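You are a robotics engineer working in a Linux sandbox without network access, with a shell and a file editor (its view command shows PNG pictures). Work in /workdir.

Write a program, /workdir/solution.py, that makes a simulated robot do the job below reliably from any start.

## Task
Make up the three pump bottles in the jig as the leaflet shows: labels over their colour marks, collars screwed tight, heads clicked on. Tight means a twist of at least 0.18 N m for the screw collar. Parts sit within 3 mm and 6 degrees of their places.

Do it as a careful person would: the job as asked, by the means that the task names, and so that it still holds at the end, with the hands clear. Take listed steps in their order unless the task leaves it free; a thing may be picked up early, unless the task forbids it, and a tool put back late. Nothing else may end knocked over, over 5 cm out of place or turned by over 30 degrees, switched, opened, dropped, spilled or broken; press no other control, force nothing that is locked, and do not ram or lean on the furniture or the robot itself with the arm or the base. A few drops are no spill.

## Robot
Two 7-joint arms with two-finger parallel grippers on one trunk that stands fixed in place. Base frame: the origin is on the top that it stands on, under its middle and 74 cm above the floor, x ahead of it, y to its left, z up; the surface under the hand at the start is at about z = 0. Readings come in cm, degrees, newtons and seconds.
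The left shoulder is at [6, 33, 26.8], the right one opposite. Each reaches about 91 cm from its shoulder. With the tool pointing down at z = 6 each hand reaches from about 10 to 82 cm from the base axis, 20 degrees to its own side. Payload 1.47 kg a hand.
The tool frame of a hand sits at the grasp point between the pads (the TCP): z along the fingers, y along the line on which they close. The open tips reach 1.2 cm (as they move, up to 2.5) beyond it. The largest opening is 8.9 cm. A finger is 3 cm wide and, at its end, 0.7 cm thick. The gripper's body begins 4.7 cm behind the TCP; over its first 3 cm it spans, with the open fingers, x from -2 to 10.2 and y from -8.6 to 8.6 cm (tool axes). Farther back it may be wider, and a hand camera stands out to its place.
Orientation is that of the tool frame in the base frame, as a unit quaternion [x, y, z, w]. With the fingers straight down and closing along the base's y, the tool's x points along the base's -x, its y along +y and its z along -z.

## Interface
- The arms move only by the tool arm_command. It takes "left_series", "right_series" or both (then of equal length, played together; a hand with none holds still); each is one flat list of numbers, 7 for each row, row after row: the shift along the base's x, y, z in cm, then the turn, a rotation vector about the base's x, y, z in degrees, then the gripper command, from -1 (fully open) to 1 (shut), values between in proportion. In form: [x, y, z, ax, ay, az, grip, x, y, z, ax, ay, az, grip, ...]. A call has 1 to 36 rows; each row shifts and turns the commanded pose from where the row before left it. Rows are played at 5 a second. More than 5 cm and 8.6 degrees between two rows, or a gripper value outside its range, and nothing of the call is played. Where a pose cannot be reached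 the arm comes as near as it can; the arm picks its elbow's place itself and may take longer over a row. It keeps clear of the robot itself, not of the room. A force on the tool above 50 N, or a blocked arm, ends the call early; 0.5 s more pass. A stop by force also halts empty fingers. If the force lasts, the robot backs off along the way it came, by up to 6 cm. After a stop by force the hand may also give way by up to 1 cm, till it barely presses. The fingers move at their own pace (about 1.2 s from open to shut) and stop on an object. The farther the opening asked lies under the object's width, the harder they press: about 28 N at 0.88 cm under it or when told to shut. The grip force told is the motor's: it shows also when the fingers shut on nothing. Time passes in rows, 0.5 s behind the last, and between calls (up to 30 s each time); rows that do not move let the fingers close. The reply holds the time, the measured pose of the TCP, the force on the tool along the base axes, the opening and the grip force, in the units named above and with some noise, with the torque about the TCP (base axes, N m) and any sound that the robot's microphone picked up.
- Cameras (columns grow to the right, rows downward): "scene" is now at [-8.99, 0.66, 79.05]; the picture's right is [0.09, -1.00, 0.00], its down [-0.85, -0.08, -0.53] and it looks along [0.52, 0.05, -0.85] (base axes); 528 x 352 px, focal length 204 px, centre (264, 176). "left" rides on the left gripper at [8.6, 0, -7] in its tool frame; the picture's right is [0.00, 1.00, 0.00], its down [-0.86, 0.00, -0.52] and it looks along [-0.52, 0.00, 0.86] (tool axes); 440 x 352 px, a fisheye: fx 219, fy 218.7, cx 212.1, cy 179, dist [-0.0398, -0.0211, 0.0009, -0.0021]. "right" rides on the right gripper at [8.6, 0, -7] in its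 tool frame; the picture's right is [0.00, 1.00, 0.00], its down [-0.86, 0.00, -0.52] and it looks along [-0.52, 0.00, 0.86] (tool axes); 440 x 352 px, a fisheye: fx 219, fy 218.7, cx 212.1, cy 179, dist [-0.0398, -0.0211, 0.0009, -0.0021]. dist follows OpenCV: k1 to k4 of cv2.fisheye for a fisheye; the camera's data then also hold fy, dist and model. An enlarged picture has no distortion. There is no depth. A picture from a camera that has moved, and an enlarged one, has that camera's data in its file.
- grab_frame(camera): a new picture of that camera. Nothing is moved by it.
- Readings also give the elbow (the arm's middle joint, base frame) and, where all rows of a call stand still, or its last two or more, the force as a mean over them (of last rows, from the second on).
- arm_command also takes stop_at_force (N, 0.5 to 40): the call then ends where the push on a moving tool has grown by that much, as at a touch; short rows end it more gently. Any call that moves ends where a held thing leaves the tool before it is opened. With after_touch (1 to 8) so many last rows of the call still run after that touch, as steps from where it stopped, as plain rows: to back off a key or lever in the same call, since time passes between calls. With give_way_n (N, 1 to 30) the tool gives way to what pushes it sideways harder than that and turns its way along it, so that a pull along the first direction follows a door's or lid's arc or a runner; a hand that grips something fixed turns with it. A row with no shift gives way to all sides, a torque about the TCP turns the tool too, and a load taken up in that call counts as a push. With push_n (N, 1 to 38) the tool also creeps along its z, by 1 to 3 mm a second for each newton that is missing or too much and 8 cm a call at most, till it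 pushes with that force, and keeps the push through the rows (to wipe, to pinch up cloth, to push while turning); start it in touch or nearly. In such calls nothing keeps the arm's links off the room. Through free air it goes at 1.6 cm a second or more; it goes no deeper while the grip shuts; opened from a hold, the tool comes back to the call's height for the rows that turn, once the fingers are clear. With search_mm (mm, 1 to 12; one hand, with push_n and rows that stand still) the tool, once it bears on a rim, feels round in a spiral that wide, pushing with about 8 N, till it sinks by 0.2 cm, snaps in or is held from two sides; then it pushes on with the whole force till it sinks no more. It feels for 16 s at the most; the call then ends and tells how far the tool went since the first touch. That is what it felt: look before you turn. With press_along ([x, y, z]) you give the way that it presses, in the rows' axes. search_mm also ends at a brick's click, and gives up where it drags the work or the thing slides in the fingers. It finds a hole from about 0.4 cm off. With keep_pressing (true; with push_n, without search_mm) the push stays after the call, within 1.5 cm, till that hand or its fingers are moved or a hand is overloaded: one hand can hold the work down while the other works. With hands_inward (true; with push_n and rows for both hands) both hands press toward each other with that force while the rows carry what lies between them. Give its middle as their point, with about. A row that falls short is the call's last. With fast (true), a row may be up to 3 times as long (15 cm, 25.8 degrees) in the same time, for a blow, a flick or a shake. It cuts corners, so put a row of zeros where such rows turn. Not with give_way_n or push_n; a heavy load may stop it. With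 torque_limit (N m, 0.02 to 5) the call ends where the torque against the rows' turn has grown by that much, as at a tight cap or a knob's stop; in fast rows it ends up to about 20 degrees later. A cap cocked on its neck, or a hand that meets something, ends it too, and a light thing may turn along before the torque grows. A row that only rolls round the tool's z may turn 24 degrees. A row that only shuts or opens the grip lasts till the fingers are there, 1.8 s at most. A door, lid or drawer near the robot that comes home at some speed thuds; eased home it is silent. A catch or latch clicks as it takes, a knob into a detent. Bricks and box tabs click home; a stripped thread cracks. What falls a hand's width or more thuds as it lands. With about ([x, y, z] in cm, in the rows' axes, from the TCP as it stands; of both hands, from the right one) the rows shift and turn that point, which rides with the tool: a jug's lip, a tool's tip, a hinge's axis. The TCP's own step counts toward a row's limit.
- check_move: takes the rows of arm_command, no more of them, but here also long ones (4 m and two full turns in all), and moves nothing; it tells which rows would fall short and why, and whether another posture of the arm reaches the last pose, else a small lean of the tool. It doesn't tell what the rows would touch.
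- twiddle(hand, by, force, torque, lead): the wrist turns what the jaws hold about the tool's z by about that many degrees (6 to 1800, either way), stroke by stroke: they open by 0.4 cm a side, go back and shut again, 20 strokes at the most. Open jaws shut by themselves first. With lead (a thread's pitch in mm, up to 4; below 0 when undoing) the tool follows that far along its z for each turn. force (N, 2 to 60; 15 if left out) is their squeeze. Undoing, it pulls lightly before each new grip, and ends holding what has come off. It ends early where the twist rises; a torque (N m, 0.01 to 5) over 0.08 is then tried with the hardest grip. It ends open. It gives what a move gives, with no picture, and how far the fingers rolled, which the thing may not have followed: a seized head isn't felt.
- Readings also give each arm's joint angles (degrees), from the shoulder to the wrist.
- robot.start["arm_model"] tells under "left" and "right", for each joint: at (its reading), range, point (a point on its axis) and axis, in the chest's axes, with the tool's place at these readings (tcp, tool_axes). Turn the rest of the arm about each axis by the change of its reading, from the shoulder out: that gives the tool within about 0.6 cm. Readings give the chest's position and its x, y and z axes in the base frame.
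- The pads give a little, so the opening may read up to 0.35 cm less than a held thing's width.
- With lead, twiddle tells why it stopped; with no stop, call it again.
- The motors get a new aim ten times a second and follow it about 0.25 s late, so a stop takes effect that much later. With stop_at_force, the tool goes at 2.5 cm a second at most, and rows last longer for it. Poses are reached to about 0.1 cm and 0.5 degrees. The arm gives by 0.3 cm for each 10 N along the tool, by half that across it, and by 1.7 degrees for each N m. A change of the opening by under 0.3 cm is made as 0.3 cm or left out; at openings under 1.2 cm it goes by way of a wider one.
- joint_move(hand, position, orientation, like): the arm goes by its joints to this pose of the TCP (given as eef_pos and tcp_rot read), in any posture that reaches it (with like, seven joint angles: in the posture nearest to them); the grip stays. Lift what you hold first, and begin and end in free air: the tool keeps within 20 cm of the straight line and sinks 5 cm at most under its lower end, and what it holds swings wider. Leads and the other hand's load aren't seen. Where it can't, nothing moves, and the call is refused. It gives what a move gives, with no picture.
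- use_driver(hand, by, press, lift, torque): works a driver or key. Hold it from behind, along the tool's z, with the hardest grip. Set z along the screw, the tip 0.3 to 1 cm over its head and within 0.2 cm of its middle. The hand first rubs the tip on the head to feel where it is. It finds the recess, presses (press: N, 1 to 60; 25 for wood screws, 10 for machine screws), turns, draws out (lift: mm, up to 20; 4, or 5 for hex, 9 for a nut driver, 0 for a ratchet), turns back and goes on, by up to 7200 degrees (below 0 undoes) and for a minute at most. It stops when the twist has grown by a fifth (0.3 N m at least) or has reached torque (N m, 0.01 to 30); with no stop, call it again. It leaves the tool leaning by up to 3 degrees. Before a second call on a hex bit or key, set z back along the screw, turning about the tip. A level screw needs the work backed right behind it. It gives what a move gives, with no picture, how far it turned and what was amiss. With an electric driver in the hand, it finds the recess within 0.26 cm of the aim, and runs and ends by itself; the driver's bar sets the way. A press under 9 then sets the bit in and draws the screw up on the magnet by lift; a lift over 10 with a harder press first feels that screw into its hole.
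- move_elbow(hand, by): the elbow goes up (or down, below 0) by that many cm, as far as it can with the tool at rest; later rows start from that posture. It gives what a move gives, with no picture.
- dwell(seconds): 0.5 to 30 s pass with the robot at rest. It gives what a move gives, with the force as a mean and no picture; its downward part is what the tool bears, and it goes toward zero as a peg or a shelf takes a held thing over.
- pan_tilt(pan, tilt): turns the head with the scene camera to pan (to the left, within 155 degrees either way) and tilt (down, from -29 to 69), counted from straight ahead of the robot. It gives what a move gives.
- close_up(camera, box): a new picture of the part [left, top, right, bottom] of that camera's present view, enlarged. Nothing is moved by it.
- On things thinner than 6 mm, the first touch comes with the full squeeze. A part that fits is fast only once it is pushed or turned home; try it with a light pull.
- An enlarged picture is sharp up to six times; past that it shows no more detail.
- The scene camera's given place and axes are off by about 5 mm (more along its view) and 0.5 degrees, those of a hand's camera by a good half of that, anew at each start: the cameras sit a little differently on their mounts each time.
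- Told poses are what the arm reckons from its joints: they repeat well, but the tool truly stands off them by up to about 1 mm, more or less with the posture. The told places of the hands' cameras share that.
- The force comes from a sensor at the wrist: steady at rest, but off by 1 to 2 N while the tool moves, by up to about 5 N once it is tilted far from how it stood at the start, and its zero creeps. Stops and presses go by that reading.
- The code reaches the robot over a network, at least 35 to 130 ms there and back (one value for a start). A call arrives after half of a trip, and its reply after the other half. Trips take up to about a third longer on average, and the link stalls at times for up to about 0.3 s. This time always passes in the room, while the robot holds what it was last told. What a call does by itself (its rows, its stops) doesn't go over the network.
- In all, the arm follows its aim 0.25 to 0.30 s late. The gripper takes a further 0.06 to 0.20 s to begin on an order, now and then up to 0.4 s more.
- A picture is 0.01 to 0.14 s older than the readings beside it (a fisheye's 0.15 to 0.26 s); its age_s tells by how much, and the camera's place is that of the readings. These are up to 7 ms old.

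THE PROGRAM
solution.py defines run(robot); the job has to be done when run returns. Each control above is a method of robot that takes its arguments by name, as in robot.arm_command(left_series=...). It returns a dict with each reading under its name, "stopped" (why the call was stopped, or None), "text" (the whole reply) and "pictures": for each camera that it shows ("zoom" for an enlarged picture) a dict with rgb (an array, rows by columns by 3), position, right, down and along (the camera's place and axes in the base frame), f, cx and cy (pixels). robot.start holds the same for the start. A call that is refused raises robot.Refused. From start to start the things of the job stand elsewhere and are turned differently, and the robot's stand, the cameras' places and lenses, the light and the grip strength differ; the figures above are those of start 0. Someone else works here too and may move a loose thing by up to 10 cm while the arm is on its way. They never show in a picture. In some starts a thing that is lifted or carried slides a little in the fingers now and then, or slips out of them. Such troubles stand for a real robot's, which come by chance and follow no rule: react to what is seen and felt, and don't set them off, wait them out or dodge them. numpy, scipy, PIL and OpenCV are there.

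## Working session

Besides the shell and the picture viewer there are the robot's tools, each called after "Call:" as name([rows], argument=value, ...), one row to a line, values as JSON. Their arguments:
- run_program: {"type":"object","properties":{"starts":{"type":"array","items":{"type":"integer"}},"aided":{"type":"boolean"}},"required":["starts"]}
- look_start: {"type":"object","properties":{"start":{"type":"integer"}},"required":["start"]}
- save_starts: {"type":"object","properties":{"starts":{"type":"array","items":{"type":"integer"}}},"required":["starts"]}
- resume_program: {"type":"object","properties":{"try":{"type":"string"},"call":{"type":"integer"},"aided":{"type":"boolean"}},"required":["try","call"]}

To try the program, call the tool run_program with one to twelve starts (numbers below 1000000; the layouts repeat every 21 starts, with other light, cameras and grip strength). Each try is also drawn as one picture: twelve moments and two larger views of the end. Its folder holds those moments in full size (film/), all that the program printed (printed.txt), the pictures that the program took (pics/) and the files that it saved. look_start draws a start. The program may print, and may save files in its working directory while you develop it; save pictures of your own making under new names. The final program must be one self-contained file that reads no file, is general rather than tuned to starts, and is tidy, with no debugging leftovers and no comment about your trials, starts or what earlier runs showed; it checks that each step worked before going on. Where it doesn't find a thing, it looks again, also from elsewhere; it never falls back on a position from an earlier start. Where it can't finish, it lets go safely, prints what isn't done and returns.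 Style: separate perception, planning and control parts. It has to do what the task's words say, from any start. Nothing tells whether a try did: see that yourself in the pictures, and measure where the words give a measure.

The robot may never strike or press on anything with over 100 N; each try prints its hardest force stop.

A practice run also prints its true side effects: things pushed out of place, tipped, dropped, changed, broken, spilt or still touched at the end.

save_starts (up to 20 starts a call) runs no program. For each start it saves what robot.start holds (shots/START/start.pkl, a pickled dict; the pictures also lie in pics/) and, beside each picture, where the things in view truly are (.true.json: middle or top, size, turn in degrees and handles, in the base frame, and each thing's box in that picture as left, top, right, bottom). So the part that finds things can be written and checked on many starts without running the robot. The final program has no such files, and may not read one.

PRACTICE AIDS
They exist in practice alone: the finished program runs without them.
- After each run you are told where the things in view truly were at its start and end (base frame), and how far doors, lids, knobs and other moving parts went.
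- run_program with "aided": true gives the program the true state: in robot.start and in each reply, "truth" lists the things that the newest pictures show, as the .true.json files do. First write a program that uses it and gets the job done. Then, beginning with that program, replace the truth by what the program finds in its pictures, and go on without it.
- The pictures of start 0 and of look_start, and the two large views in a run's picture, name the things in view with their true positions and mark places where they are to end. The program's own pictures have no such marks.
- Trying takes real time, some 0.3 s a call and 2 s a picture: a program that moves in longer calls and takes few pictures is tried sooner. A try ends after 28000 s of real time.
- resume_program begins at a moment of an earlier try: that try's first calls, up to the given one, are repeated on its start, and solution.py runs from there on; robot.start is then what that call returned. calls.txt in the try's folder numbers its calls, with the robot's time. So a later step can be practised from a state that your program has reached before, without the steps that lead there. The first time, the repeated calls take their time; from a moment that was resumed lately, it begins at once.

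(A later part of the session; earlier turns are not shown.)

```bash
cd /workdir && cat src/f_find.py src/g_hunt.py
```

```text
def hiders(view, point, things):
    """Those of the things that can come between a camera and something at a point."""
    def before(thing, piece):
        local, eye = (apply(inverse(thing.T), p) - piece.centre for p in (point, view.eye))
        nearest = np.clip(local, -piece.half, piece.half)
        return (eye - nearest) @ (local - nearest) < 0

    return [thing for thing in things if any(before(thing, piece) for piece in thing.pieces)]


def blockers(world, but=None):
    """The things that stand up from the table, save one."""
    things = [t for t in world.fixtures() if t.name in ("jig", "rack", "post")]
    return things + [part for part in world.parts if part is not but]


def sightings(world, views, part):
    """Places on the ground over which most views show the colour of a part, the likeliest first."""
    step, kind = 0.4, part.kind
    places = world.grounded(apply(world.bench, grid((-36, 32), (-60, 59), 0, step)))
    points = places + min(kind.width / 2, 1.2) * UP
    things = blockers(world) + [Thing("leaflet", LEAFLET, shifted(world.leaflet, (-1, 0, 0)))]
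    raised_ = places[..., 2] > JIG_TOP - 1
    votes, weights = 0, 0.02
    for view in views:
        values, seen = view.read(EVIDENCE[part.name](view) * (1 if kind is BOTTLE else oddness(view)), points, view.cover(things))
        seen[raised_] = view.read(values, points[raised_], view.cover([t for t in things if t.name not in ("jig", "rack")]))[1]
        weight = seen * 30 / np.maximum(np.linalg.norm(points - view.eye, axis=-1), 30)
        votes, weights = votes + weight * values, weights + weight
    votes = (votes / weights * world.on_table(places, 0.5)).astype(np.float32)
    size = min(kind.width / 3, 1.2) / step
    blobs = cv2.GaussianBlur(votes, (0, 0), size)
    if kind is not BOTTLE:
        blobs -= cv2.GaussianBlur(votes, (0, 0), 3.5 * size)
    peaks = np.argwhere((blobs >= cv2.dilate(blobs, np.ones((13, 13), np.uint8))) & (blobs > 0.12))
    rank = np.where(raised_, 0.0 if kind is INSERT else 0.3, 1.0) * blobs
    return [places[i, j] for i, j in sorted(peaks, key=lambda peak: -rank[tuple(peak)]) if rank[i, j]]


def best_views(views, point, things, count):
    """The sharpest of the views in which a point is in plain sight, with what covers each."""
    usable = []
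    for view in sorted(views, key=lambda v: -v.scale(point)):
        cover = view.cover(hiders(view, point, things))
        if view.read(cover, point[None], cover)[1][0]:
            usable.append((view, cover))
        if len(usable) == count:
            break
    return [view for view, _ in usable], [cover for _, cover in usable]


RESTING = (1.5, 1.5, 0.05, 0.2, 0.2, 25)
ANYHOW = (1.0, 1.0, 0.6, 15, 15, 15)
SUNK = (0.5, 0.5, 0.5, 3, 3, 15)
UNMOVED = (0.04, 0.04, 0.04, 0.3, 0.3, 0.3)
SLID = (0.04, 0.04, 0.4, 0.3, 0.3, 0.3)
SWUNG = (0.1, 0.04, 0.4, 0.5, 5, 0.5)
FINE = (0.3, 0.2, 0.12)


def search_pose(world, part, place, views):
    """The best fit of a part that lies anyhow near a place on the ground, or None if no view shows it."""
    kind, evidence = part.kind, EVIDENCE[part.name]
    views, covers = best_views(views, place + UP, blockers(world, part), 4)
    if not views:
        return None
    guesses = [kind.laid(turn(UP, yaw) @ R, place) for R, period in kind.rests + kind.leans
               for yaw in range(0, period or 1, 15 if kind.long else 30)]
    if kind.long:
        guesses += [shifted(T, slide * T[:3, 2]) for T in guesses[::2] if T[2, 2] < 0.5 for slide in (-2.5, 2.5)]
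    reach = 0.5 + kind.size / 5
    fits = [Fit(kind, T, views[:3], evidence, RESTING, (reach, reach / 2), covers[:3]) for T in guesses]
    fits = [Fit(kind, fit.T, views, evidence, ANYHOW, (0.6, *FINE), covers)
            for fit in sorted(fits, key=lambda f: -f.score)[:6]]
    return prefer_resting(part, sorted(fits, key=lambda f: -f.score)[:3], views, covers)


def prefer_resting(part, fits, views, covers):
    """The best fit that lies flat on the ground near one of some free fits, unless the first is clearly better."""
    kind, flats = part.kind, []
    for fit in fits:
        R, middle = kind.levelled(fit.T[:3, :3]), apply(fit.T, kind.middle)
        T = min((kind.laid(R, np.append(middle[:2], z)) for z in (0.0, BOARD_TOP, JIG_TOP, RACK_TOP)),
                key=lambda T: abs(apply(T, kind.middle)[2] - middle[2]))
        flats.append(Fit(kind, T, views, outline_evidence(part), RESTING, FINE, covers))
    flat = max(flats, key=lambda f: f.score)
    return fits[0] if fits[0].score > flat.score + 0.1 else flat


def refit(world, part, views, spread, reaches=(0.6, *FINE), hidden_by=(), spin=0):
    """The fit of a part near where it is thought to be, turned by `spin` about its axis."""
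    covers = [view.cover([*hiders(view, part.middle, blockers(world, part)), *hidden_by]) for view in views]
    return Fit(part.shape, part.T @ pose(turn(UP, spin)), views, outline_evidence(part), spread, reaches, covers)


def measure(world, part, views):
    """The best fit of a part in close views of it, or None."""
    if part.lodged:
        covers = [view.cover(hiders(view, part.middle, blockers(world, part))) for view in views]
        return prefer_resting(part, [refit(world, part, views, ANYHOW)], views, covers)
    if part.propped:
        spins = range(0, 360, 30) if part.kind is HEAD else (0,)
        return max((refit(world, part, views, SUNK, (1.0, 0.6, *FINE), spin=spin) for spin in spins), key=lambda f: f.score)
    return search_pose(world, part, world.grounded(part.middle), views)


def candidates(world, wanted, views, ruled_out):
    """Parts like a missing one that some views may show, each with its score, the best first."""
    kind, found = wanted.kind, []
    taken = [part.middle for part in world.parts + ruled_out if part.name == wanted.name]

    def fresh(point):
        return all(math.dist(point[:2], other[:2]) > 1.5 for other in taken)

    holes = [(shifted(world.seat(kind, pocket), kind.perch * UP), pocket if world.suits(wanted, pocket) else None)
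             for pocket in world.vacant(kind)]
    if kind is INSERT:
        holes += [(world.bench @ pose(None, (*hole, RACK_TOP)), None) for hole in RACK_HOLES]
    for T, pocket in holes:
        part = Part(kind, T, wanted.colour, True, pocket)
        if fresh(part.middle):
            fit = refit(world, part, best_views(views, part.middle, blockers(world), 4)[0], (0.3, 0.3, 0.1, 1, 1, 30))
            found.append((fit.score, Part(kind, fit.T, wanted.colour, True, pocket)))
    for place in [place for place in sightings(world, views, wanted) if fresh(place)][:6]:
        if not any(score > 0.5 for score, _ in found):
            fit = search_pose(world, wanted, place, views)
            if fit and fresh(apply(fit.T, kind.middle)) and world.on_table(apply(fit.T, kind.middle)):
                found.append((fit.score, Part(kind, fit.T, wanted.colour)))
    return sorted(found, key=lambda item: -item[0])


def fit_in_hand(part, T, view, tool, width):
    """The pose of a held part: T, unless a view clearly shows that it has slid or swung between the pads."""
    kind, across = part.kind, tool[:3, 1]
    frame = axes(np.cross(across, np.cross(across, UP)) + 1e-3 * tool[:3, 2], np.cross(across, UP) + 1e-3 * tool[:3, 0])
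    pads = apply(tool, (0, 0, finger_reach(width) - 0.8))

    def fit(slide, swing, spread, reaches=(0.7, 0.4, *FINE)):
        R = turn(across, swing)
        guess = pose(R, pads + slide * frame[:, 2] - R @ pads) @ T
        return Fit(kind, guess, [view], EVIDENCE[part.name], spread, reaches, frame=frame, pivot=pads)

    def merit(moved):
        """A pose counts the less, the more of the part it would hide and the higher it lies."""
        rise = (apply(moved.T, kind.middle) - apply(T, kind.middle))[2]
        return moved.score * min(moved.count / max(unmoved.count, 1) + 0.1, 1) - 0.06 * max(rise - 0.5, 0)

    unmoved, swinging = fit(0, 0, UNMOVED, FINE), kind.long and part.tilt > 20
    steady = kind is INSERT or kind is BOTTLE and not swinging
    motions = [(slides, (0,), SLID if steady else SWUNG) for slides in ((0, 0.5), np.arange(1, min(kind.size, 4), 0.6))]
    if swinging:
        motions += [((0, 0.7, 1.4), swings, SWUNG) for swings in ((-13, 13), (-26, 26, -39, 39, -52, 52))]
    found, bar = T, max(unmoved.score + 0.12, 0.2 if swinging else 0.3)
    for slides, swings, spread in motions:
        moved = max((fit(slide, swing, spread) for slide in slides for swing in swings), key=merit)
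        if merit(moved) > bar:
            found, bar = moved.T, merit(moved) + 0.06
    return found


def face_colour(world, views, image, T, centre, half, but=None):
    """The mean of an image over a patch that faces along the x axis of T, and how well it was seen."""
    patch = apply(T, centre + grid((-half[1], half[1]), (-half[0], half[0]), 0, 0.3)[..., ::-1])
    middle, total, weight = apply(T, centre), 0.0, 0.0
    for view in views:
        facing = T[:3, 0] @ unit(view.eye - middle)
        if facing > 0.3:
            cover = view.cover(hiders(view, middle + 0.3 * T[:3, 0], blockers(world, but)))
            values, seen = view.read(image(view), patch, cover)
            share = min(facing * view.scale(middle) / 5, 1) / seen.size
            total, weight = total + share * values[seen].sum(), weight + share * seen.sum()
    return total / max(weight, 1e-6), weight


def label_chances(world, bottle, views):
    """For each side of a bottle, how much it looks like the labelled one: 0.5 where it was not seen."""
    chances = []
    for side in range(4):
        colour, weight = face_colour(world, views, EVIDENCE[bottle.name], bottle.T @ pose(turn(UP, 90 * side)),
                                     np.array([2.2, 0, 5.5]), (1.0, 1.8), bottle)
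        chances.append(0.5 + (0.5 - colour) * min(weight / 0.5, 1))
    return np.array(chances)


def turn_to_label(world, bottle, views):
    """Turns a bottle's frame to the side that most likely bears the label; tells whether that is certain."""
    chances = label_chances(world, bottle, views)
    bottle.T = bottle.T @ pose(turn(UP, 90 * np.argmax(chances)))
    second, best = np.sort(chances)[-2:]
    print("label", bottle.name, chances)  # DEV
    return best > 0.7 and best - second > 0.15


def read_marks(world, views):
    """The colours of the marks in front of the pockets, or None if the views leave them in doubt."""
    front = world.bench @ pose(turn(UP, 180))
    found = {}
    for colour, (pocket, y) in itertools.product(COLOURS, enumerate(POCKET_PLACES)):
        value, weight = face_colour(world, views, EVIDENCE[f"{colour} bottle"], front, np.array([4.5, -y, 3.55]), (1.5, 0.45))
        found[colour, pocket] = value * min(weight / 0.5, 1)
    orders = sorted((sum(found[colour, pocket] for pocket, colour in enumerate(order)), order)
                    for order in itertools.permutations(COLOURS))
    return orders[-1][1] if orders[-1][0] - orders[-2][0] > 0.5 else None


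def in_sight(eye, points, things):
    """Which points no thing hides from an eye."""
    clear = np.ones(points.shape[:-1], bool)
    for thing in things:
        start, ends = (apply(inverse(thing.T), p) for p in (eye, points))
        for piece in thing.pieces:
            half = piece.half - np.array([0.2, 0.2, 0]) * piece.corner
            a, b = ((piece.centre + side * half - start) / (ends - start) for side in (-1, 1))
            clear &= np.minimum(a, b).max(axis=-1) > np.minimum(np.maximum(a, b).min(axis=-1), 1)
    return clear


def known_edges(world, view, width):
    """A mask of the leaflet and of the edges of the other known things."""
    known = view.cover([Thing("leaflet", LEAFLET, shifted(world.leaflet, (-0.8, 0, 0)))])
    for thing in [t for t in world.fixtures() if t.name in ("jig", "rack", "board")] + world.parts:
        for piece in thing.pieces:
            for points in (piece.points, piece.points[piece.points[:, 2] == piece.points[:, 2].max()]):
                mask = np.zeros_like(known)
                view.paint(mask, apply(thing.T, points))
                known |= cv2.morphologyEx(mask, cv2.MORPH_GRADIENT, np.ones((3, 3), np.uint8))
    return cv2.dilate(known, np.ones((width, width), np.uint8))


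class RodSearch:
    """Finds a long part that lies or leans anyhow near a place, by its two flanks and its colour.

    A rod is the part's middle and the direction of its axis. Random rods climb to where they
    match the pictures, which get sharper from stage to stage while the rods get fewer.
    """

    CELL, HALF = 0.6, np.array([15.0, 19.0, 8.0])
    STAGES = ((0.5, 4000, 8), (0.3, 800, 20), (0.15, 200, 30), (0.07, 40, 30))

    def __init__(self, world, part, place, views):
        self.part, self.views, self.place = part, views, place
        self.along, self.radii = (part.kind.flanks - (part.kind.middle[2], 0)).T
        self.low = np.append(place[:2] - self.HALF[:2], -self.CELL)
        counts = (2 * self.HALF / self.CELL).astype(int)
        cells = self.low + (np.moveaxis(np.indices(counts), 0, -1) + 0.5) * self.CELL
        things = blockers(world, part) + [thing for thing in world.fixtures() if thing.name == "leaflet"]
        self.seen = [view.read(view.robot_mask(), cells, view.robot_mask())[1] & in_sight(view.eye, cells, things)
                     for view in views]
        self.room = Space(world.fixtures() + world.parts).clearance(np.pad(cells, [(0, 0)] * 3 + [(0, 1)])[..., None, :])
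        self.fields = [edge_field(view) * (1 - known_edges(world, view, 3))[..., None] for view in views]
        self.random = np.random.default_rng(len(views))

    def poses(self, count=6):
        rods = np.hstack([self.low + self.random.random((500000, 3)) * self.HALF * (2, 2, 1.5),
                          unit(self.random.normal(size=(500000, 3)) * (1, 1, 0.6))])
        rods = rods[np.abs(np.concatenate([self._gaps(some) for some in np.array_split(rods, 20)]) - 0.2) < 1]
        for blur, kept, rounds in self.STAGES:
            maps = self._maps(blur)
            scores = np.concatenate([self._scores(some, maps) for some in np.array_split(rods, len(rods) // 20000 + 1)])
            best = self._distinct(rods, scores)[:kept]
            rods, scores = rods[best], scores[best]
            for _ in range(rounds):
                tried = self._jiggled(rods, blur)
                tried_scores = self._scores(tried, maps)
                better = tried_scores > scores
                rods[better], scores[better] = tried[better], tried_scores[better]
        best = self._distinct(rods, scores)[:count]
        self.top = scores[best]  # DEV
        turns = [axes(rod[3:], UP + 0.01) for rod in rods[best]]
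        return [pose(R, rod[:3] - R @ self.part.kind.middle) for R, rod in zip(turns, rods[best])]

    @staticmethod
    def _distinct(rods, scores):
        """The best rod of each neighbourhood, the best first."""
        order = np.argsort(-scores)[:20000]
        return order[np.sort(np.unique(np.floor(rods[order] * (0.4, 0.4, 0.4, 2, 2, 2)), axis=0, return_index=True)[1])]

    def _jiggled(self, rods, blur):
        random, count = self.random, (len(rods), 1)
        rods = rods + random.normal(size=rods.shape) * random.uniform(0.3, 1.5, count) * blur * np.repeat((0.8, 0.2), 3)
        slides = random.normal(size=count) * random.choice((0, 0.4, 2), count)
        return np.hstack([rods[:, :3] + slides * rods[:, 3:], unit(rods[:, 3:]) * random.choice((1, 1, 1, 1, -1), count)])

    def _points(self, rods):
        points = rods[:, None, :3] + self.along[:, None] * rods[:, None, 3:]
        cells = np.clip(((points - self.low) / self.CELL).astype(int), 0, np.array(self.room.shape) - 1)
        return points, tuple(np.moveaxis(cells, -1, 0))

    def _gaps(self, rods):
        return (self.room[self._points(rods)[1]] - self.radii).min(axis=1)

    def _maps(self, blur):
        colour = paleness if self.part.kind is INSERT else EVIDENCE[self.part.name]
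        sizes = [max(blur * view.scale(self.place), 0.8) for view in self.views]
        return [(np.clip(cv2.GaussianBlur(field, (0, 0), size) * size * 1.3, -1, 1), cv2.GaussianBlur(colour(view), (0, 0), size))
                for view, field, size in zip(self.views, self.fields, sizes)]

    def _scores(self, rods, maps):
        points, cells = self._points(rods)
        total, weight = 0, 0.2 * len(self.views) * len(self.along)
        for view, seen, (field, colour) in zip(self.views, self.seen, maps):
            side = unit(np.cross(rods[:, 3:], rods[:, :3] - view.eye))[:, None] * self.radii[:, None]
            a, b = view.project(points + side), view.project(points - side)
            right, down = unit((a + b)[:, -1] - (a + b)[:, 0]).T
            normal = np.column_stack([down ** 2 - right ** 2, -2 * right * down])[:, None]
            flanks = [(view.sample(field, pixels) * normal).sum(axis=2) for pixels in (a, b)]
            edges = np.maximum(np.mean(flanks, axis=0) + np.min(flanks, axis=0), -0.2) / 2
            if self.part.kind is BOTTLE:
                across = [view.sample(colour, a + share * (b - a)) for share in (0.15, 0.5, 0.85, -0.25, 1.25)]
                merit = edges + (np.mean(across[:3], axis=0) + np.max(across[:3], axis=0) - np.mean(across[3:], axis=0)) / 2
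            else:
                merit = edges * (0.3 + 0.7 * view.sample(colour, (a + b) / 2))
            total, weight = total + (merit * seen[cells]).sum(axis=1), weight + seen[cells].sum(axis=1)
        gaps = self._gaps(rods)
        return total / weight - 0.2 * np.maximum(0, -gaps - 0.6) - 0.1 * np.maximum(0, gaps - 1)


def hunt(world, wanted, place, views):
    """Parts like a missing long one that lie or lean anyhow near a place, each with its score, the best first."""
    kind, found = wanted.kind, []
    for T in RodSearch(world, wanted, place, views).poses():
        part = Part(kind, T, wanted.colour)
        part.lodged = True
        fit = max((refit(world, part, views, ANYHOW, (1.6, 0.8, 0.5, *FINE) if kind is BOTTLE else (0.6, *FINE), spin=spin)
                   for spin in np.linspace(0, kind.symmetry, 4 if kind.symmetry else 1, endpoint=False)), key=lambda f: f.score)
        part.T = fit.T
        found.append((fit.score, part))
    return sorted(found, key=lambda item: -item[0])
```

```bash
cd /workdir && cat src/p_eyes.py src/r_job.py
```

```text
# ---------------------------------------------------------------------------------------------
# Looking: moves the cameras and keeps the world up to date.
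# ---------------------------------------------------------------------------------------------

class Cameras:
    """Takes pictures."""

    def __init__(self, link, arms):
        self.link, self.arms = link, {arm.name: arm for arm in arms}
        self.cameras = {name: Camera(name) for name in ("scene", *self.arms)}
        self.pictures = dict(link.readings["pictures"])

    def _view(self, name, picture):
        spheres = [arm.kin.spheres(arm.joints[None], hand_spheres(arm.width))[0] for arm in self.arms.values()]
        if name in self.arms:
            told = self.arms[name].tool @ CAMERA_MOUNT
        else:
            told = pose(axes(picture["along"], picture["right"]), picture["position"])
        return View(self.cameras[name], picture, told, np.vstack(spheres))

    def whole(self, name):
        self.link.settle()
        self.pictures[name] = self.link.call("grab_frame", camera=name)["pictures"][name]
        return self._view(name, self.pictures[name])

    def close(self, name, point, radius):
        """An enlarged picture of a ball of that radius round a point."""
        self.link.settle()
        frame = self._view(name, self.pictures[name])
        local = frame.local(point)
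        half = np.clip(frame.focal[0] * radius / np.linalg.norm(local), frame.size[0] / 12, frame.size[1] / 2 - 1)
        middle = np.clip(frame.pixels(local), half, frame.size - half)
        reply = self.link.call("close_up", camera=name, box=[*map(float, middle - half), *map(float, middle + half)])
        return self._view(name, reply["pictures"]["zoom"])

    def find_world(self):
        """A first rough world from the head's camera, which looks about if it has to."""
        for aim in (None, (0, 55), (25, 55), (-25, 55), (0, 40)):
            if aim:
                self.link.call("pan_tilt", pan=aim[0], tilt=aim[1])
            view = self.whole("scene")
            bench, score = find_bench(view)
            if score > 0.4:
                return World(bench, find_leaflet(view, bench))
        raise Stuck("the board with the jig is not to be seen")


def toward(azimuth):
    """Rates the sides from which a camera may look by their nearness to one side."""
    return lambda side: abs(wrap(side - azimuth)) / 30


def apart(azimuths):
    """Rates the sides from which a camera may look by how much they differ from some others."""
    return lambda side: sum(max(0, 110 - abs(wrap(side - azimuth))) / 25 for azimuth in azimuths)


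class Eyes:
    """Finds and measures things with the hands' cameras."""

    GLIMPSED, FOUND, SURE = 0.22, 0.33, 0.5
    FEWEST_POINTS = 30
    # Places on the bench to look at, each with the side to look from.
    SWEEPS = (((3, 32, 0), (-8, 34, -90), (0, 30, 180), (-8, 0, 0), (3, 0, 180), (3, -32, 0), (-8, -34, 90), (0, -30, 180)),
              ((20, 34, 90), (0, 50, 0), (-25, 45, 0), (-24, 16, 60), (-24, -16, -60), (-22, -48, 45), (20, -32, -90),
               (10, -10, -90), (10, 10, 90)))

    def __init__(self, cameras, mover):
        self.cameras, self.mover = cameras, mover
        self.planner, self.world, self.arms = mover.planner, mover.planner.world, mover.planner.arms
        self.views = []

    def _go(self, target, distance, azimuth_cost, slants=(27, 42), beyond=None, arm=None):
        """Takes a hand's camera to a view of a point, if possible the nearer hand's; returns its arm."""
        arms = sorted(self.arms, key=lambda a: math.dist(a.kin.shoulder, target) - 10 * (a not in self.mover.resting))
        for farther, chosen in itertools.product((0, 3, 7, 12), [arm] if arm else arms):
            station = self.planner.viewpoint([chosen], target, distance + farther, azimuth_cost, slants, beyond)
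            try:
                if station:
                    self.mover.go(station)
                    return chosen
            except Setback as setback:
                print(f"Trying another viewpoint: {setback}.")
        raise Setback("no camera can be brought to look")

    def calibrate(self, arm):
        """Finds the jig and the errors of a hand's camera together, from views all round the jig."""
        world, camera, views = self.world, self.cameras.cameras[arm.name], []
        target = apply(world.bench, JigTop.middle)
        for side in (180, 90, 0, -90, 135, 45, -45, -135):
            self._go(target, 32, toward(bearing(arm.kin.shoulder - target) + side), (22, 35), arm=arm)
            views.append(self.cameras.close(arm.name, target, 15))
            self.views.append(self.cameras.whole(arm.name))
            if len(views) >= 4:
                fit = Fit(JigTop, centre_jig(views[-4], world.bench), views, None, (2, 2, 0.05, 0.05, 0.05, 3),
                          (1, 0.6, 0.3, 0.2, 0.15), cameras=[camera])
                if fit.score > self.SURE:
                    world.bench, world.doubt = fit.T, 0.0
                    return balance(camera, views, world.bench)
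                camera.correction = np.eye(4)
        raise Setback(f"the {arm.name} camera does not make out the jig")

    def read_marks(self):
        world, views = self.world, []
        target = apply(world.bench, (JIG_SPAN[0][0] - 1, 0, JIG_TOP - 1))
        for azimuth in (150, 210, 180, 120, 240):
            arm = self._go(target, 26, toward(azimuth), (45, 55))
            views.append(self.cameras.close(arm.name, target, 13))
            world.marks = read_marks(world, views)
            if world.marks:
                return
        raise Setback("the colour marks cannot be read")

    def survey(self):
        """Looks for the parts whose places are not known, till all are found or all places are searched."""
        world, ruled_out = self.world, []
        searches = [functools.partial(self._sweep, sweep) for sweep in self.SWEEPS]
        searches.insert(world.last_seen is None, functools.partial(self._look_round, apply(world.bench, (1, 0, 4))))
        if world.last_seen is not None and math.dist(world.last_seen[:2], world.bench[:2, 3]) > 12:
            searches.insert(0, functools.partial(self._look_round, world.grounded(world.last_seen) + 2 * UP))
        for search in itertools.takewhile(lambda _: world.missing(), searches):
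            search(ruled_out)
        world.surveyed, world.last_seen, self.views = True, None, []

    def _sweep(self, sweep, ruled_out):
        """Looks for the missing parts in wide views of many places."""
        for x, y, side in sweep:
            arm = self._go(apply(self.world.bench, (x, y, 2)), 40, toward(side), (15, 27))
            self.views.append(self.cameras.whole(arm.name))
        for part in self.world.missing():
            self._take_best(candidates(self.world, part, self.views, ruled_out), ruled_out)

    def _look_round(self, place, ruled_out):
        """Looks for the missing parts from all sides of one place, where long ones may have lodged anyhow."""
        world, close = self.world, []
        for side, slants in ((180, (15, 27)), (0, (15, 27)), (90, (5, 15)), (-70, (27, 42))):
            arm = self._go(place, 37, toward(side), slants)
            self.views.append(self.cameras.whole(arm.name))
            close.append(self.cameras.close(arm.name, place, 17))
        for part in world.missing():
            if not (part.kind.long and self._take_best(hunt(world, part, place, close), ruled_out)):
                self._take_best(candidates(world, part, self.views + close, ruled_out), ruled_out)

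    def _take_best(self, found, ruled_out):
        """Adds the best of some scored parts to the world, after a closer look if in doubt; tells whether there was one."""
        for score, part in found:
            print("candidate", part.name, round(score, 2), part.middle, part.pocket, part.lodged)  # DEV
            if score < self.GLIMPSED:
                break
            if score > self.SURE and part.pocket is None and self.world.last_seen is None or self.locate(part):
                self.world.parts.append(part)
                return True
            ruled_out.append(part)
        return False

    def _close_view(self, arm, part):
        return self.cameras.close(arm.name, part.middle, part.shape.size + 1.5)

    def locate(self, part):
        """Measures a part from near by, and a standing bottle's label too; tells whether it is there."""
        world, views, side, found = self.world, [], None, False
        while len(views) < (5 if found else 3):
            cost = apart([bearing(view.eye - part.middle) for view in views]) if side is None else toward(side)
            arm = self._go(part.middle, 18 + 1.3 * part.shape.size, cost, (27, 42) if side is None else (42, 55), part)
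            views.append(self._close_view(arm, part))
            if len(views) > 1:
                fit = measure(world, part, views[-3:])
                print("locate", part.name, fit and (round(fit.score, 2), np.array(list(fit.scores.values())), apply(fit.T, part.kind.middle), round(angle(fit.T[:3, 2], UP))))  # DEV
                found = bool(fit) and fit.score > self.FOUND and sum(s > self.GLIMPSED for s in fit.scores.values()) > 1
            if found:
                part.T = fit.T
                if part.kind is not BOTTLE or part.tilt > 20 or turn_to_label(world, part, views):
                    break
                side = bearing(part.T[:3, 0])
        return found

    def confirm(self, arm, part):
        """Takes a last look at a part from the hand that is about to touch it, unless other things hide it."""
        spread = (0.3, 0.3, 0.05, 0.2, 0.2, 3)
        fit = refit(self.world, part, [self._close_view(arm, part)], spread)
        distance, degrees = gap(fit.T, part.T)
        print("confirm", part.name, round(fit.score, 2), fit.T[:3, 3] - part.T[:3, 3], round(degrees, 1), fit.T[:3, 3])  # DEV
        if fit.count < self.FEWEST_POINTS:
            return
        if fit.score < self.GLIMPSED or distance > 0.5:
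            raise Setback(f"the {part.name} is not where it was", part.middle)
        part.T = fit.T

    def measure_hold(self, arm):
        """Finds how the part now sits in the hand."""
        part, T = arm.held, arm.held_pose
        view = self.cameras.close(arm.name, apply(T, part.kind.middle), part.kind.size + 1.5)
        if not arm.holding:
            raise Setback(f"the {part.name} has left the fingers")
        found = fit_in_hand(part, T, view, arm.tool, arm.hold.width)
        if found is not T: print("in hand", part.name, apply(found, part.kind.middle) - apply(T, part.kind.middle), gap(found, T)[1])  # DEV
        arm.hold = arm.hold.moved(inverse(found) @ arm.tool)

    def aim(self, arm, pocket):
        """The shift from where a held part's seat was thought to be to where its hand's camera sees it."""
        world, kind = self.world, arm.held.kind
        before, support = world.seat(kind, pocket)[:3, 3], world.under(kind, pocket)
        things, spread = [Thing(kind.name, kind.pieces, arm.held_pose)], (0.3, 0.3, 0.02, 0.1, 0.1, 3)
        if support:
            fit = refit(world, support, [self._close_view(arm, support)], spread, hidden_by=things)
            print("aim", support.name, round(fit.score, 2), fit.T[:3, 3] - support.T[:3, 3], fit.T[:3, 3])  # DEV
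            if fit.count < self.FEWEST_POINTS:
                return np.zeros(3)
            if fit.score < self.GLIMPSED:
                support.checked = False
                raise Setback(f"the {support.name} is not to be seen in its place")
            support.T = fit.T
            return world.seat(kind, pocket)[:3, 3] - before
        view = self.cameras.close(arm.name, before + kind.entry * UP, 9)
        fit = Fit(JigTop, world.bench, [view], None, spread, FINE, [view.cover(things + world.parts)])
        shift = apply(fit.T @ inverse(world.bench), before) - before
        print("aim jig", round(fit.score, 2), shift)  # DEV
        return shift * (1, 1, 0) * (fit.score > self.FOUND)

    def inspect(self, parts):
        """Measures mounted parts from two sides."""
        world, views = self.world, {part: [] for part in parts}
        target = np.mean([part.middle for part in parts], axis=0)
        for azimuth in (135, 225):
            arm = self._go(target - 3 * world.bench[:3, 0], 24, toward(azimuth), (45, 55))
            for part in parts:
                views[part].append(self._close_view(arm, part))
        for part in parts:
            fit = measure(world, part, views[part])
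            print("inspect", part.name, part.pocket, round(fit.score, 2), fit.T[:3, 3] - world.seat(part.kind, part.pocket)[:3, 3], round(angle(fit.T[:3, 2], UP), 1), round(wrap(bearing(fit.T[:3, 0]) - 180), 1))  # DEV
            if fit.score > self.FOUND:
                part.T = fit.T
                if part.kind is BOTTLE:
                    turn_to_label(world, part, views[part])
            elif not self.locate(part):
                world.parts.remove(part)
                raise Setback(f"the {part.name} is not in its place", part.middle)


# ---------------------------------------------------------------------------------------------
# The job: the leaflet's steps in their order.
# ---------------------------------------------------------------------------------------------

class Job:
    MOST_STEPS, MOST_REPEATS, MOST_SETBACKS, TRIES_AS_PLANNED = 200, 6, 50, 2
    SEATED, UPRIGHT, FACING = 0.25, 6.0, 3.0

    def __init__(self, robot):
        self.link = Link(robot)
        self.arms = [Arm(self.link, name) for name in ("left", "right")]
        cameras = Cameras(self.link, self.arms)
        self.world = cameras.find_world()
        planner = Planner(self.world, self.arms)
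        self.mover, self.handling = Mover(planner), Handling(planner)
        self.eyes = Eyes(cameras, self.mover)
        self.skills = Skills(self.eyes, self.handling)
        self.setbacks = collections.Counter()
        self.errand, self.tries = [], 0
        self.jolted = set(range(len(POCKET_PLACES)))

    def do(self):
        for arm in self.arms:
            self.attempt(self.eyes.calibrate, arm)
        self.attempt(self.eyes.read_marks)
        if not any(self.attempt(self.advance) for _ in range(self.MOST_STEPS)):
            raise Stuck("the work does not come to an end")

    def attempt(self, step, *arguments):
        """Repeats a step till it goes through, unless there are too many setbacks."""
        while True:
            try:
                return step(*arguments)
            except Setback as setback:
                self.take_stock(setback)
                occasion = str(setback), sum(part.pocket is not None for part in self.world.parts)
                self.setbacks[occasion] += 1
                if self.setbacks[occasion] > self.MOST_REPEATS or self.setbacks.total() > self.MOST_SETBACKS:
                    raise Stuck(str(setback)) from None

    def take_stock(self, setback):
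        """Notes what a setback has made uncertain."""
        print(f"Setback: {setback}.")
        self.link.call("dwell", seconds=1.0)
        if setback.near is not None:
            self.world.unsettle(setback.near)
        for arm in self.arms:
            if arm.held and not arm.holding:
                self.world.unsettle(apply(arm.held_pose, arm.held.kind.middle))
                arm.held = None

    def advance(self):
        """Takes the next step of the job; tells whether none was left."""
        holder = next((arm for arm in self.arms if arm.held), None)
        if holder:
            self.skills.put(holder, self.destinations(holder))
        elif not self.world.surveyed:
            self.eyes.survey()
        else:
            return not (any(self.work_on(kind) for kind in STACK) or self.try_collars())
        return False

    def destinations(self, arm):
        """Where the held part is to go: as planned; failing that, back to where it was; failing that, anywhere."""
        self.tries += 1
        if self.tries <= self.TRIES_AS_PLANNED:
            return self.errand
        back = [Goal(arm.held.T, 0, 2, propped=arm.held.propped)] * (self.tries == self.TRIES_AS_PLANNED + 1)
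        return back + self.handling.refuges(arm.held, arm.held_pose[:3, :3])

    def work_on(self, kind):
        """Takes the next step with the parts of one kind; tells whether there was one."""
        world = self.world
        mounted = [part for part in world.parts if part.kind is kind and part.pocket is not None]
        perched = next((part for part in mounted if kind.perch and not part.fast), None)
        unchecked = [part for part in mounted if not part.checked and not world.covered(part)]
        if perched:
            self.fasten(perched)
        elif world.loose(kind):
            self.fetch(world.loose(kind))
        elif world.vacant(kind):
            world.surveyed = False
            raise Setback(f"one {kind.name} is not to be found")
        elif unchecked:
            self.check(unchecked)
        else:
            return False
        return True

    def fetch(self, parts):
        """Picks up one of the parts; first those that block a pocket or lie awkwardly."""
        for part in sorted(parts, key=lambda p: (not (p.kind is BOTTLE and p.propped), p.tilt < 35, -p.middle[1])):
            if not self.eyes.locate(part):
                raise Setback(f"the {part.name} is no longer where it was", part.middle)
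            plan = self.handling.plan(part, [k for k in self.world.vacant(part.kind) if self.world.suits(part, k)])
            if plan:
                station, hold, goals = plan
                print("plan", part.name, part.T[:3, 3], round(part.tilt), station.arm.name, "cost %.1f w %.1f pitch %.0f" % (station.cost, hold.width, angle(hold.tool[:3, 2], -UP)), "mount" if goals[0].pocket is not None else "stage")  # DEV
                self.errand, self.tries = goals, 0
                return self.skills.pick(part, station, hold)
        raise Setback(f"no {parts[0].kind.name} can be grasped")

    def fasten(self, part):
        """Screws a collar tight or presses a head home; where that fails, looks how the part sits."""
        self.jolted.add(part.pocket)
        try:
            (self.skills.screw if part.kind is COLLAR else self.skills.press)(part)
        except Setback:
            self.check([part])
            raise
        part.T[2, 3] = self.world.seat(part.kind, part.pocket)[2, 3]
        part.fast, part.checked = True, False

    def check(self, parts):
        """Looks whether mounted parts sit as they should, and has those that do not done again."""
        self.eyes.inspect(parts)
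        for part in parts:
            kind, seat = part.kind, self.world.seat(part.kind, part.pocket)
            rise, askew = part.T[2, 3] - seat[2, 3], abs(wrap(bearing(part.T[:3, 0]) - bearing(seat[:3, 0])))
            if rise > self.SEATED or part.tilt > self.UPRIGHT or kind is BOTTLE and askew > 45:
                print(f"The {part.name} does not sit right.")
                part.fast = False
                if not kind.perch or rise > kind.perch + kind.caught + self.SEATED or part.tilt > 2 * self.UPRIGHT:
                    part.pocket = None
            elif kind is HEAD and part.fast and askew > self.FACING:
                if askew > 15:
                    self.jolted.add(part.pocket)
                self.skills.turn_spout(part)
            else:
                part.checked = True
                self.world.line_up(part)

    def try_collars(self):
        """Makes sure of the collars, which work on a head can shake loose; tells whether there was one to try."""
        pockets = sorted(self.jolted)
        for pocket in pockets:
            head = self.world.mounted(HEAD, pocket)
            head.checked = False
            if self.skills.retighten(self.world.mounted(COLLAR, pocket), head):
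                self.jolted.remove(pocket)
        return bool(pockets)

    def withdraw(self):
        """Lays down what is still held and takes the hands away."""
        for arm in sorted(self.arms * 3, key=lambda arm: not arm.held):
            try:
                if arm.holding:
                    self.tries = max(self.tries, self.TRIES_AS_PLANNED)
                    self.skills.put(arm, self.destinations(arm))
                if arm not in self.mover.resting:
                    self.mover.park(arm)
            except Setback as setback:
                self.take_stock(setback)

    def undone(self):
        """The names of the parts that are not known to be mounted as they should."""
        names = []
        for pocket, side in enumerate(("left", "middle", "right")):
            for kind in STACK:
                part = self.world.mounted(kind, pocket)
                if not part or kind.perch and not part.fast or not (part.checked or self.world.covered(part)):
                    names.append(f"the {side} {kind.name}")
        return names


def run(robot):
    try:
        job = Job(robot)
    except (Setback, Stuck) as reason:
        print(f"Nothing is done: {reason}.")
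        return
    try:
        job.do()
    except Stuck as reason:
        print(f"Giving up: {reason}.")
    job.withdraw()
    print(f"Not done: {', '.join(job.undone())}." if job.undone() else "All three bottles are made up.")
```

```bash
cd /workdir && cat src/q_skills.py src/m_control.py
```

```text
# ---------------------------------------------------------------------------------------------
# Skills: the single steps of the job.
# ---------------------------------------------------------------------------------------------

def spiral(step, rings):
    """Level offsets round a point, the nearest first."""
    return [np.zeros(3)] + [ring * step * level(60 * k / ring) for ring in range(1, rings + 1) for k in range(6 * ring)]


class Skills:
    SQUEEZE = 0.95
    TIGHT, STILL_TIGHT, LEAD = 0.3, 0.25, 3.0
    HARDEST_PRESS, GIVE = 38.0, 0.06
    FAR_OFF = 5.0
    POCKET_PLAY, LONGEST_TURN = 2.0, 110.0

    def __init__(self, eyes, handling):
        self.eyes, self.handling = eyes, handling
        self.mover, self.world = eyes.mover, eyes.world

    def pick(self, part, station, hold):
        """Grasps a part and lifts it above the other parts."""
        arm, (high, ready, grasp, _) = station.arm, station.poses
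        self.mover.go(station)
        arm.set_opening(hold.opening)
        self.handling.failed_grasps.append(grasp)
        way_in = [high]
        try:
            self._approach(arm, ready, part)
            self.eyes.confirm(arm, part)
            _, ready, grasp, lifted = self.handling.pick_course(part, hold)
            arm.place(ready)
            way_in.append(ready)
            short = self._approach(arm, grasp, part)
            self._grip(arm, hold.width, part)
        except Setback:
            arm.set_opening(hold.opening)
            for T in reversed(way_in):
                arm.move(T)
            raise
        self.handling.failed_grasps.pop()
        self.world.parts.remove(part)
        arm.held, arm.hold = part, hold.moved(drawn_back(hold.tool, short))
        arm.move(lifted)

    @staticmethod
    def _approach(arm, goal, part):
        """Moves the fingers gently toward a part; returns by how much a touch has kept them short of `goal`."""
        touched = arm.touch(goal, 5, step=0.5)
        short = max((goal[:3, 3] - arm.tool[:3, 3]) @ goal[:3, 2], 0.0) * touched
        if short > -BRUSHING:
            raise Setback(f"the hand met something on its way to the {part.name}", part.middle)
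        return short

    def _grip(self, arm, width, part):
        arm.set_opening(width - self.SQUEEZE)
        print("grip", part.name, width, arm.width)  # DEV
        if abs(arm.width - width) > min(0.35, width / 2):
            raise Setback(f"the fingers have not got the {part.name} as they should", part.middle)

    def put(self, arm, goals):
        """Takes the held part to one of the goals and lets it go there."""
        part = arm.held
        self.eyes.measure_hold(arm)
        found = self.handling.put_station(arm, part, arm.hold, goals)
        if not found:
            raise Setback(f"the {part.name} cannot be put down as it is held")
        station, goal = found
        self.mover.go(station)
        self.eyes.measure_hold(arm)
        if goal.pocket is not None:
            goal = goal.moved(self.eyes.aim(arm, goal.pocket))
        above, release, clear, away = self.handling.put_course(part, arm.hold, goal)
        if gap(release, station.poses[1])[1] > 8:
            raise Setback(f"the {part.name} has turned in the fingers")
        clicks = arm.link.clicks
        try:
            if goal.pocket is None:
                self._set_down(arm, above, release, goal)
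            else:
                self._fit_on(arm, above, release, goal)
        except Setback:
            arm.move(shifted(arm.tool, (above[2, 3] - arm.tool[2, 3]) * UP))
            raise
        offset = arm.tool[:3, 3] - release[:3, 3]
        arm.set_opening(arm.hold.width + RELEASE)
        arm.held = None
        part = Part(part.kind, goal.rest, part.colour, goal.propped, goal.pocket)
        part.fast = part.kind is HEAD and arm.link.clicks > clicks
        self.world.parts.append(part)
        arm.move(shifted(clear, offset), step=0.8)
        arm.move(shifted(away, offset))

    @staticmethod
    def _set_down(arm, above, release, goal):
        """Lowers the held part till it bears, which it does early if it has slid down in the fingers."""
        arm.move(above)
        for force in (4, 8):
            arm.touch(shifted(release, -0.5 * UP * (goal.fall == 0)), force, step=0.3)
            print("set down", arm.tool[2, 3] - release[2, 3])  # DEV
            if arm.tool[2, 3] - release[2, 3] < 1.0:
                return
        if goal.propped:
            raise Setback(f"the {arm.held.name} does not go back into its hole")

    def _fit_on(self, arm, above, release, goal):
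        """Lowers the held part onto its seat; where it meets a rim, tries again a little to the side."""
        kind = arm.held.kind
        arm.move(above)
        height = max(kind.entry - goal.fall, 0)
        foot = apply(inverse(arm.hold.tool), kind.bottom * UP)
        for offset in spiral(0.15, 2):
            arm.place(shifted(release, offset + (height + 0.6) * UP), foot)
            height = self._sink(arm, shifted(release, offset), goal.fall)
            if height < kind.caught:
                return
            if height > self.FAR_OFF:
                break
            arm.move(shifted(arm.tool, 0.6 * UP))
        raise Setback(f"the {arm.held.name} does not go into its place")

    def _sink(self, arm, release, fall):
        """Pushes the held part down, the harder as long as it yields; returns how far above `release` it ends."""
        kind, height = arm.held.kind, math.inf
        for force in kind.pushes:
            arm.touch(shifted(release, -(0.3 + self.GIVE * force) * UP * (fall == 0)), force, step=0.3)
            before, height = height, arm.tool[2, 3] - release[2, 3]
            print("fit", arm.held.name, (arm.tool - release)[:2, 3], force, round(height, 2), arm.force)  # DEV
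            if not kind.caught / 2 < height < min(max(before - 0.03, 1.5 * kind.caught), self.FAR_OFF):
                break
        return height

    @contextlib.contextmanager
    def _over(self, part, depth, opening, yaws=range(0, 360, 15), rolls=()):
        """Brings a hand straight over a mounted part, and lifts it away afterwards.

        Yields the arm and the tool pose in which the finger tips are `depth` below the part's top.
        """
        height = part.T[2, 3] + part.kind.top - depth + finger_reach(opening)
        station = self.handling.overhead_station(part, height, yaws, rolls, opening)
        if not station:
            raise Setback(f"no hand can get over the {part.name}")
        arm, work = station.arm, station.poses[1].copy()
        self.mover.go(station)
        arm.set_opening(opening)
        self.eyes.confirm(arm, part)
        work[:2, 3] = part.T[:2, 3]
        try:
            arm.place(shifted(work, (depth + 1) * UP))
            yield arm, work
        finally:
            if abs(arm.opening - opening) > 0.3:
                arm.set_opening(opening)
            arm.move(shifted(arm.tool, 7 * UP))

    def screw(self, collar):
        """Turns a collar down till the twist tells that it is tight."""
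        with self._over(collar, 1.35, COLLAR.width + 1.5, rolls=(125, 0, -125, 0)) as (arm, work):
            self._approach(arm, work, collar)
            self._grip(arm, COLLAR.width, collar)
            arm.touch(shifted(work, -1.0 * UP), 4, step=0.2)
            print("collar touch", arm.tool[2, 3] - work[2, 3])  # DEV
            if not any(arm.twiddle(720, self.TIGHT, self.LEAD) for _ in range(3)):
                raise Setback("the collar does not get tight")

    def retighten(self, collar, head):
        """Turns a collar on as far as the spout above it lets the fingers; tells whether it is tight."""
        spout, stroke = bearing(head.T[:3, 0]), 36
        yaws = (spout + stroke / 2, spout + stroke / 2 + 180)
        with self._over(collar, 1.0, COLLAR.width + 1.5, yaws, [-stroke]) as (arm, work):
            self._approach(arm, work, collar)
            self._grip(arm, COLLAR.width, collar)
            reply = arm.play([(0, 0, 0, 0, 0, -1)] * stroke, torque_limit=self.STILL_TIGHT)
            print("retighten", round(gap(arm.tool, work)[1], 1), reply["stopped"], reply[arm.name + "_wrist_torque"])  # DEV
            arm.roll(self.POCKET_PLAY)
            return "torque" in (reply["stopped"] or "")

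    def press(self, head):
        """Pushes a head home with the tips of the shut fingers, which roll to and fro so that it does not jam."""
        rolling = [(0, 0, 0, 0, 0, roll) for roll in (5, 5, -5, -5, -5, -5, 5, 5)]
        with self._over(head, 0, 0, rolls=(10, -10, 0)) as (arm, work):
            if not arm.touch(shifted(work, -1.0 * UP), 3, step=0.2):
                raise Setback("the head is not on its stem", head.middle)
            print("head touch", arm.tool[2, 3] - work[2, 3])  # DEV
            unloaded, clicks, depth = arm.force[2], arm.link.clicks, 0.0
            for _ in range(12):
                push = arm.force[2] - unloaded
                step = np.clip(self.GIVE * (self.HARDEST_PRESS - push), 0, 0.35)
                drift = np.clip(work[:2, 3] - arm.tool[:2, 3], -0.1, 0.1)
                arm.play([(*drift, -step, 0, 0, 0), *rolling * int(push > 10), np.zeros(6), np.zeros(6)])
                depth += step
                print("  press", arm.tool[:3, 3] - work[:3, 3], arm.force)  # DEV
                if arm.link.clicks > clicks:
                    break
            rise = arm.tool[2, 3] - finger_reach(0) - HEAD.top - self.world.seat(HEAD, head.pocket)[2, 3]
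            arm.play([(0, 0, (depth + 0.5) / 6, 0, 0, 0)] * 6)
            print("pressed", round(rise, 2), arm.link.clicks - clicks)  # DEV
            if arm.link.clicks == clicks and rise > 0.15:
                raise Setback("the head does not click home")

    def turn_spout(self, head):
        """Turns a head that is home toward the front, and leaves its bottle in the middle of its play."""
        spout = bearing(head.T[:3, 0])
        front = bearing(self.world.seat(HEAD, head.pocket)[:3, 0])
        planned = np.clip(wrap(front - spout), -self.LONGEST_TURN, self.LONGEST_TURN)
        with self._over(head, 1.15, HEAD.width + 1.4, (spout, spout + 180), [planned]) as (arm, work):
            self._approach(arm, work, head)
            self._grip(arm, HEAD.width, head)
            degrees = planned + wrap(spout - bearing(head.T[:3, 0]))
            play = math.copysign(self.POCKET_PLAY, degrees)
            arm.roll(degrees + play)
            arm.roll(-play)
            head.T = pose(turn(UP, degrees) @ head.T[:3, :3], head.T[:3, 3])


# ---------------------------------------------------------------------------------------------
# Control: the arms and their grippers.
# ---------------------------------------------------------------------------------------------

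class Setback(Exception):
    """A step has not worked and can be tried anew; things may have moved `near` some place."""

    def __init__(self, reason, near=None):
        super().__init__(reason)
        self.near = near


class Refusal(Setback):
    """The robot has not taken an order."""


class Stuck(Exception):
    """The job cannot go on."""


class Link:
    """The connection to the robot, with its latest readings."""

    def __init__(self, robot):
        self.robot = robot
        self.readings = dict(robot.start)
        self.settled, self.clicks = True, 0

    def call(self, control, **arguments):
        try:
            reply = getattr(self.robot, control)(**arguments)
        except self.robot.Refused as refusal:
            raise Refusal(f"{control} was refused: {refusal}") from None
        self.readings.update(reply)
        self.clicks += any(sound in (reply.get("heard") or "") for sound in ("snap", "click"))
        if control not in ("grab_frame", "close_up"):
            self.settled = control == "dwell"
        return reply

    def settle(self):
        if not self.settled:
            self.call("dwell", seconds=0.5)


class Arm:
    def __init__(self, link, name):
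        self.link, self.name = link, name
        self.kin = Kinematics(link.readings["arm_model"][name], np.array(link.readings["chest position"]))
        self.opening = min(self.width, WIDEST)
        self.held, self.hold = None, None

    def _reading(self, what):
        return np.array(self.link.readings[f"{self.name}_{what}"], float)

    @property
    def tool(self):
        return pose(Rotation.from_quat(self._reading("tcp_rot")).as_matrix(), self._reading("eef_pos"))

    @property
    def joints(self):
        return np.radians(self._reading("joint angles"))

    @property
    def width(self):
        return float(self._reading("grip_width"))

    @property
    def force(self):
        return self._reading("force")

    @property
    def holding(self):
        """Whether the part that was taken is still between the fingers."""
        return self.held is not None and self.width > max(self.hold.width - 0.55, self.hold.width / 2)

    @property
    def held_pose(self):
        return self.tool @ inverse(self.hold.tool)

    def load(self):
        """Spheres round the hand and the part in it, in the tool frame."""
        spheres = hand_spheres(self.width)
        if self.held is None:
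            return spheres
        return np.vstack([spheres, carried(inverse(self.hold.tool), self.held.kind.spheres)])

    def play(self, rows, **options):
        grip = float(np.clip(1 - 2 * self.opening / WIDEST, -1, 1))
        series = [float(v) for row in rows for v in (*row, grip)]
        return self.link.call("arm_command", **{f"{self.name}_series": series}, **options)

    def set_opening(self, width):
        self.opening = width
        self.play([np.zeros(6)])

    def _line(self, goal, step, **options):
        """Moves the tool straight toward a pose, `step` cm a row; returns why it was stopped, or None."""
        start = self.tool
        distance, degrees = gap(start, goal)
        count = max(1, math.ceil(max(distance / step, degrees / 6)))
        row = np.append(goal[:3, 3] - start[:3, 3], np.degrees(rot_log(goal[:3, :3] @ start[:3, :3].T))) / count
        for first in range(0, count, 36):
            stopped = self.play([row] * min(36, count - first), **options)["stopped"]
            if stopped:
                return stopped
        return None

    def move(self, goal, step=1.5):
        stopped = self._line(goal, step)
        if stopped:
            raise Setback(f"the {self.name} hand was {stopped}")

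    def touch(self, goal, force, step=0.4):
        """Moves toward a pose till the push has grown by `force`; tells whether it has."""
        stopped = self._line(goal, step, stop_at_force=force)
        self.link.settle()
        if self.held and not self.holding:
            raise Setback(f"the {self.held.name} has left the fingers")
        return bool(stopped)

    def place(self, goal, point=(0, 0, 0)):
        """Brings the tool to a pose through free air, and takes out the error left at a point that rides with it."""
        self.move(goal)
        self.link.settle()
        for _ in range(2):
            miss = apply(goal, point) - apply(self.tool, point)
            if 0.06 < np.linalg.norm(miss) < 1:
                self.play([(*miss, 0, 0, 0)])
                self.link.settle()
        distance, degrees = gap(self.tool, goal)
        if distance > 0.4 or degrees > 2:
            raise Setback(f"the {self.name} hand stays {distance:.1f} cm and {degrees:.0f} degrees off its aim")

    def roll(self, degrees):
        """Turns the tool about the vertical."""
        self.move(pose(turn(UP, degrees) @ self.tool[:3, :3], self.tool[:3, 3]))
        self.link.settle()

    def twiddle(self, degrees, torque, lead):
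        """Turns what is between the fingers, stroke by stroke; tells whether the twist reached the torque."""
        reply = self.link.call("twiddle", hand=self.name, by=degrees, force=20, torque=torque, lead=lead)
        self.opening = self.width
        return "torque" in (reply["stopped"] or "")

    def travel(self, route):
        """Goes through some postures; tells whether the arm has taken each of them."""
        for q in route:
            T = self.kin.tool(q[None])[0]
            try:
                reply = self.link.call("joint_move", hand=self.name, position=T[:3, 3].tolist(),
                                       orientation=Rotation.from_matrix(T[:3, :3]).as_quat().tolist(),
                                       like=np.degrees(q).tolist())
            except Refusal:
                return False
            if reply["stopped"] or gap(self.tool, T)[0] > 1.5:
                raise Setback(f"the {self.name} arm was stopped on its way: {reply['stopped']}")
            wanted, taken = self.kin.spheres(np.array([q, self.joints]), Planner.HAND_BULK)
            if np.linalg.norm(wanted - taken, axis=1).max() > 5:
                print("other posture", np.degrees(q), np.degrees(self.joints))  # DEV
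                return False
        return True


class Mover:
    """Takes one arm to a station while the other keeps out of its way."""

    def __init__(self, planner):
        self.planner = planner
        self.resting = set()

    def go(self, station):
        arm, other = station.arm, self.planner.other(station.arm)
        busy = arm.kin.spheres(np.vstack([arm.joints, station.trace[::2]]), Planner.HAND_BULK)
        standing = other.kin.spheres(other.joints[None], Planner.HAND_BULK)[:, np.count_nonzero(other.kin.link_of < 2):]
        if other not in self.resting or sphere_gaps(standing, busy[1:].reshape(-1, 4))[0] < 8:
            if not self.park(other, busy.reshape(-1, 4)):
                self.planner.rule_out(station)
                raise Setback(f"the {other.name} arm has no place to wait")
        if not self._travel(station):
            self.resting.discard(other)
            raise Setback(f"the {arm.name} arm finds no free way")

    def park(self, arm, busy=None):
        """Takes an arm to a place of rest; tells whether it has come there."""
        for _ in range(3):
            station = self.planner.rest(arm, busy)
            if station and self._travel(station):
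                self.resting.add(arm)
                return True
        return False

    def _travel(self, station):
        """Tells whether the arm has come to the station; if not, that station is not chosen again."""
        arm = station.arm
        self.resting.discard(arm)
        for stride in (100, 45):
            route = self.planner.route(arm, station.trace[0], stride)
            if route and arm.travel(route):
                return True
        self.planner.rule_out(station)
        return False
```

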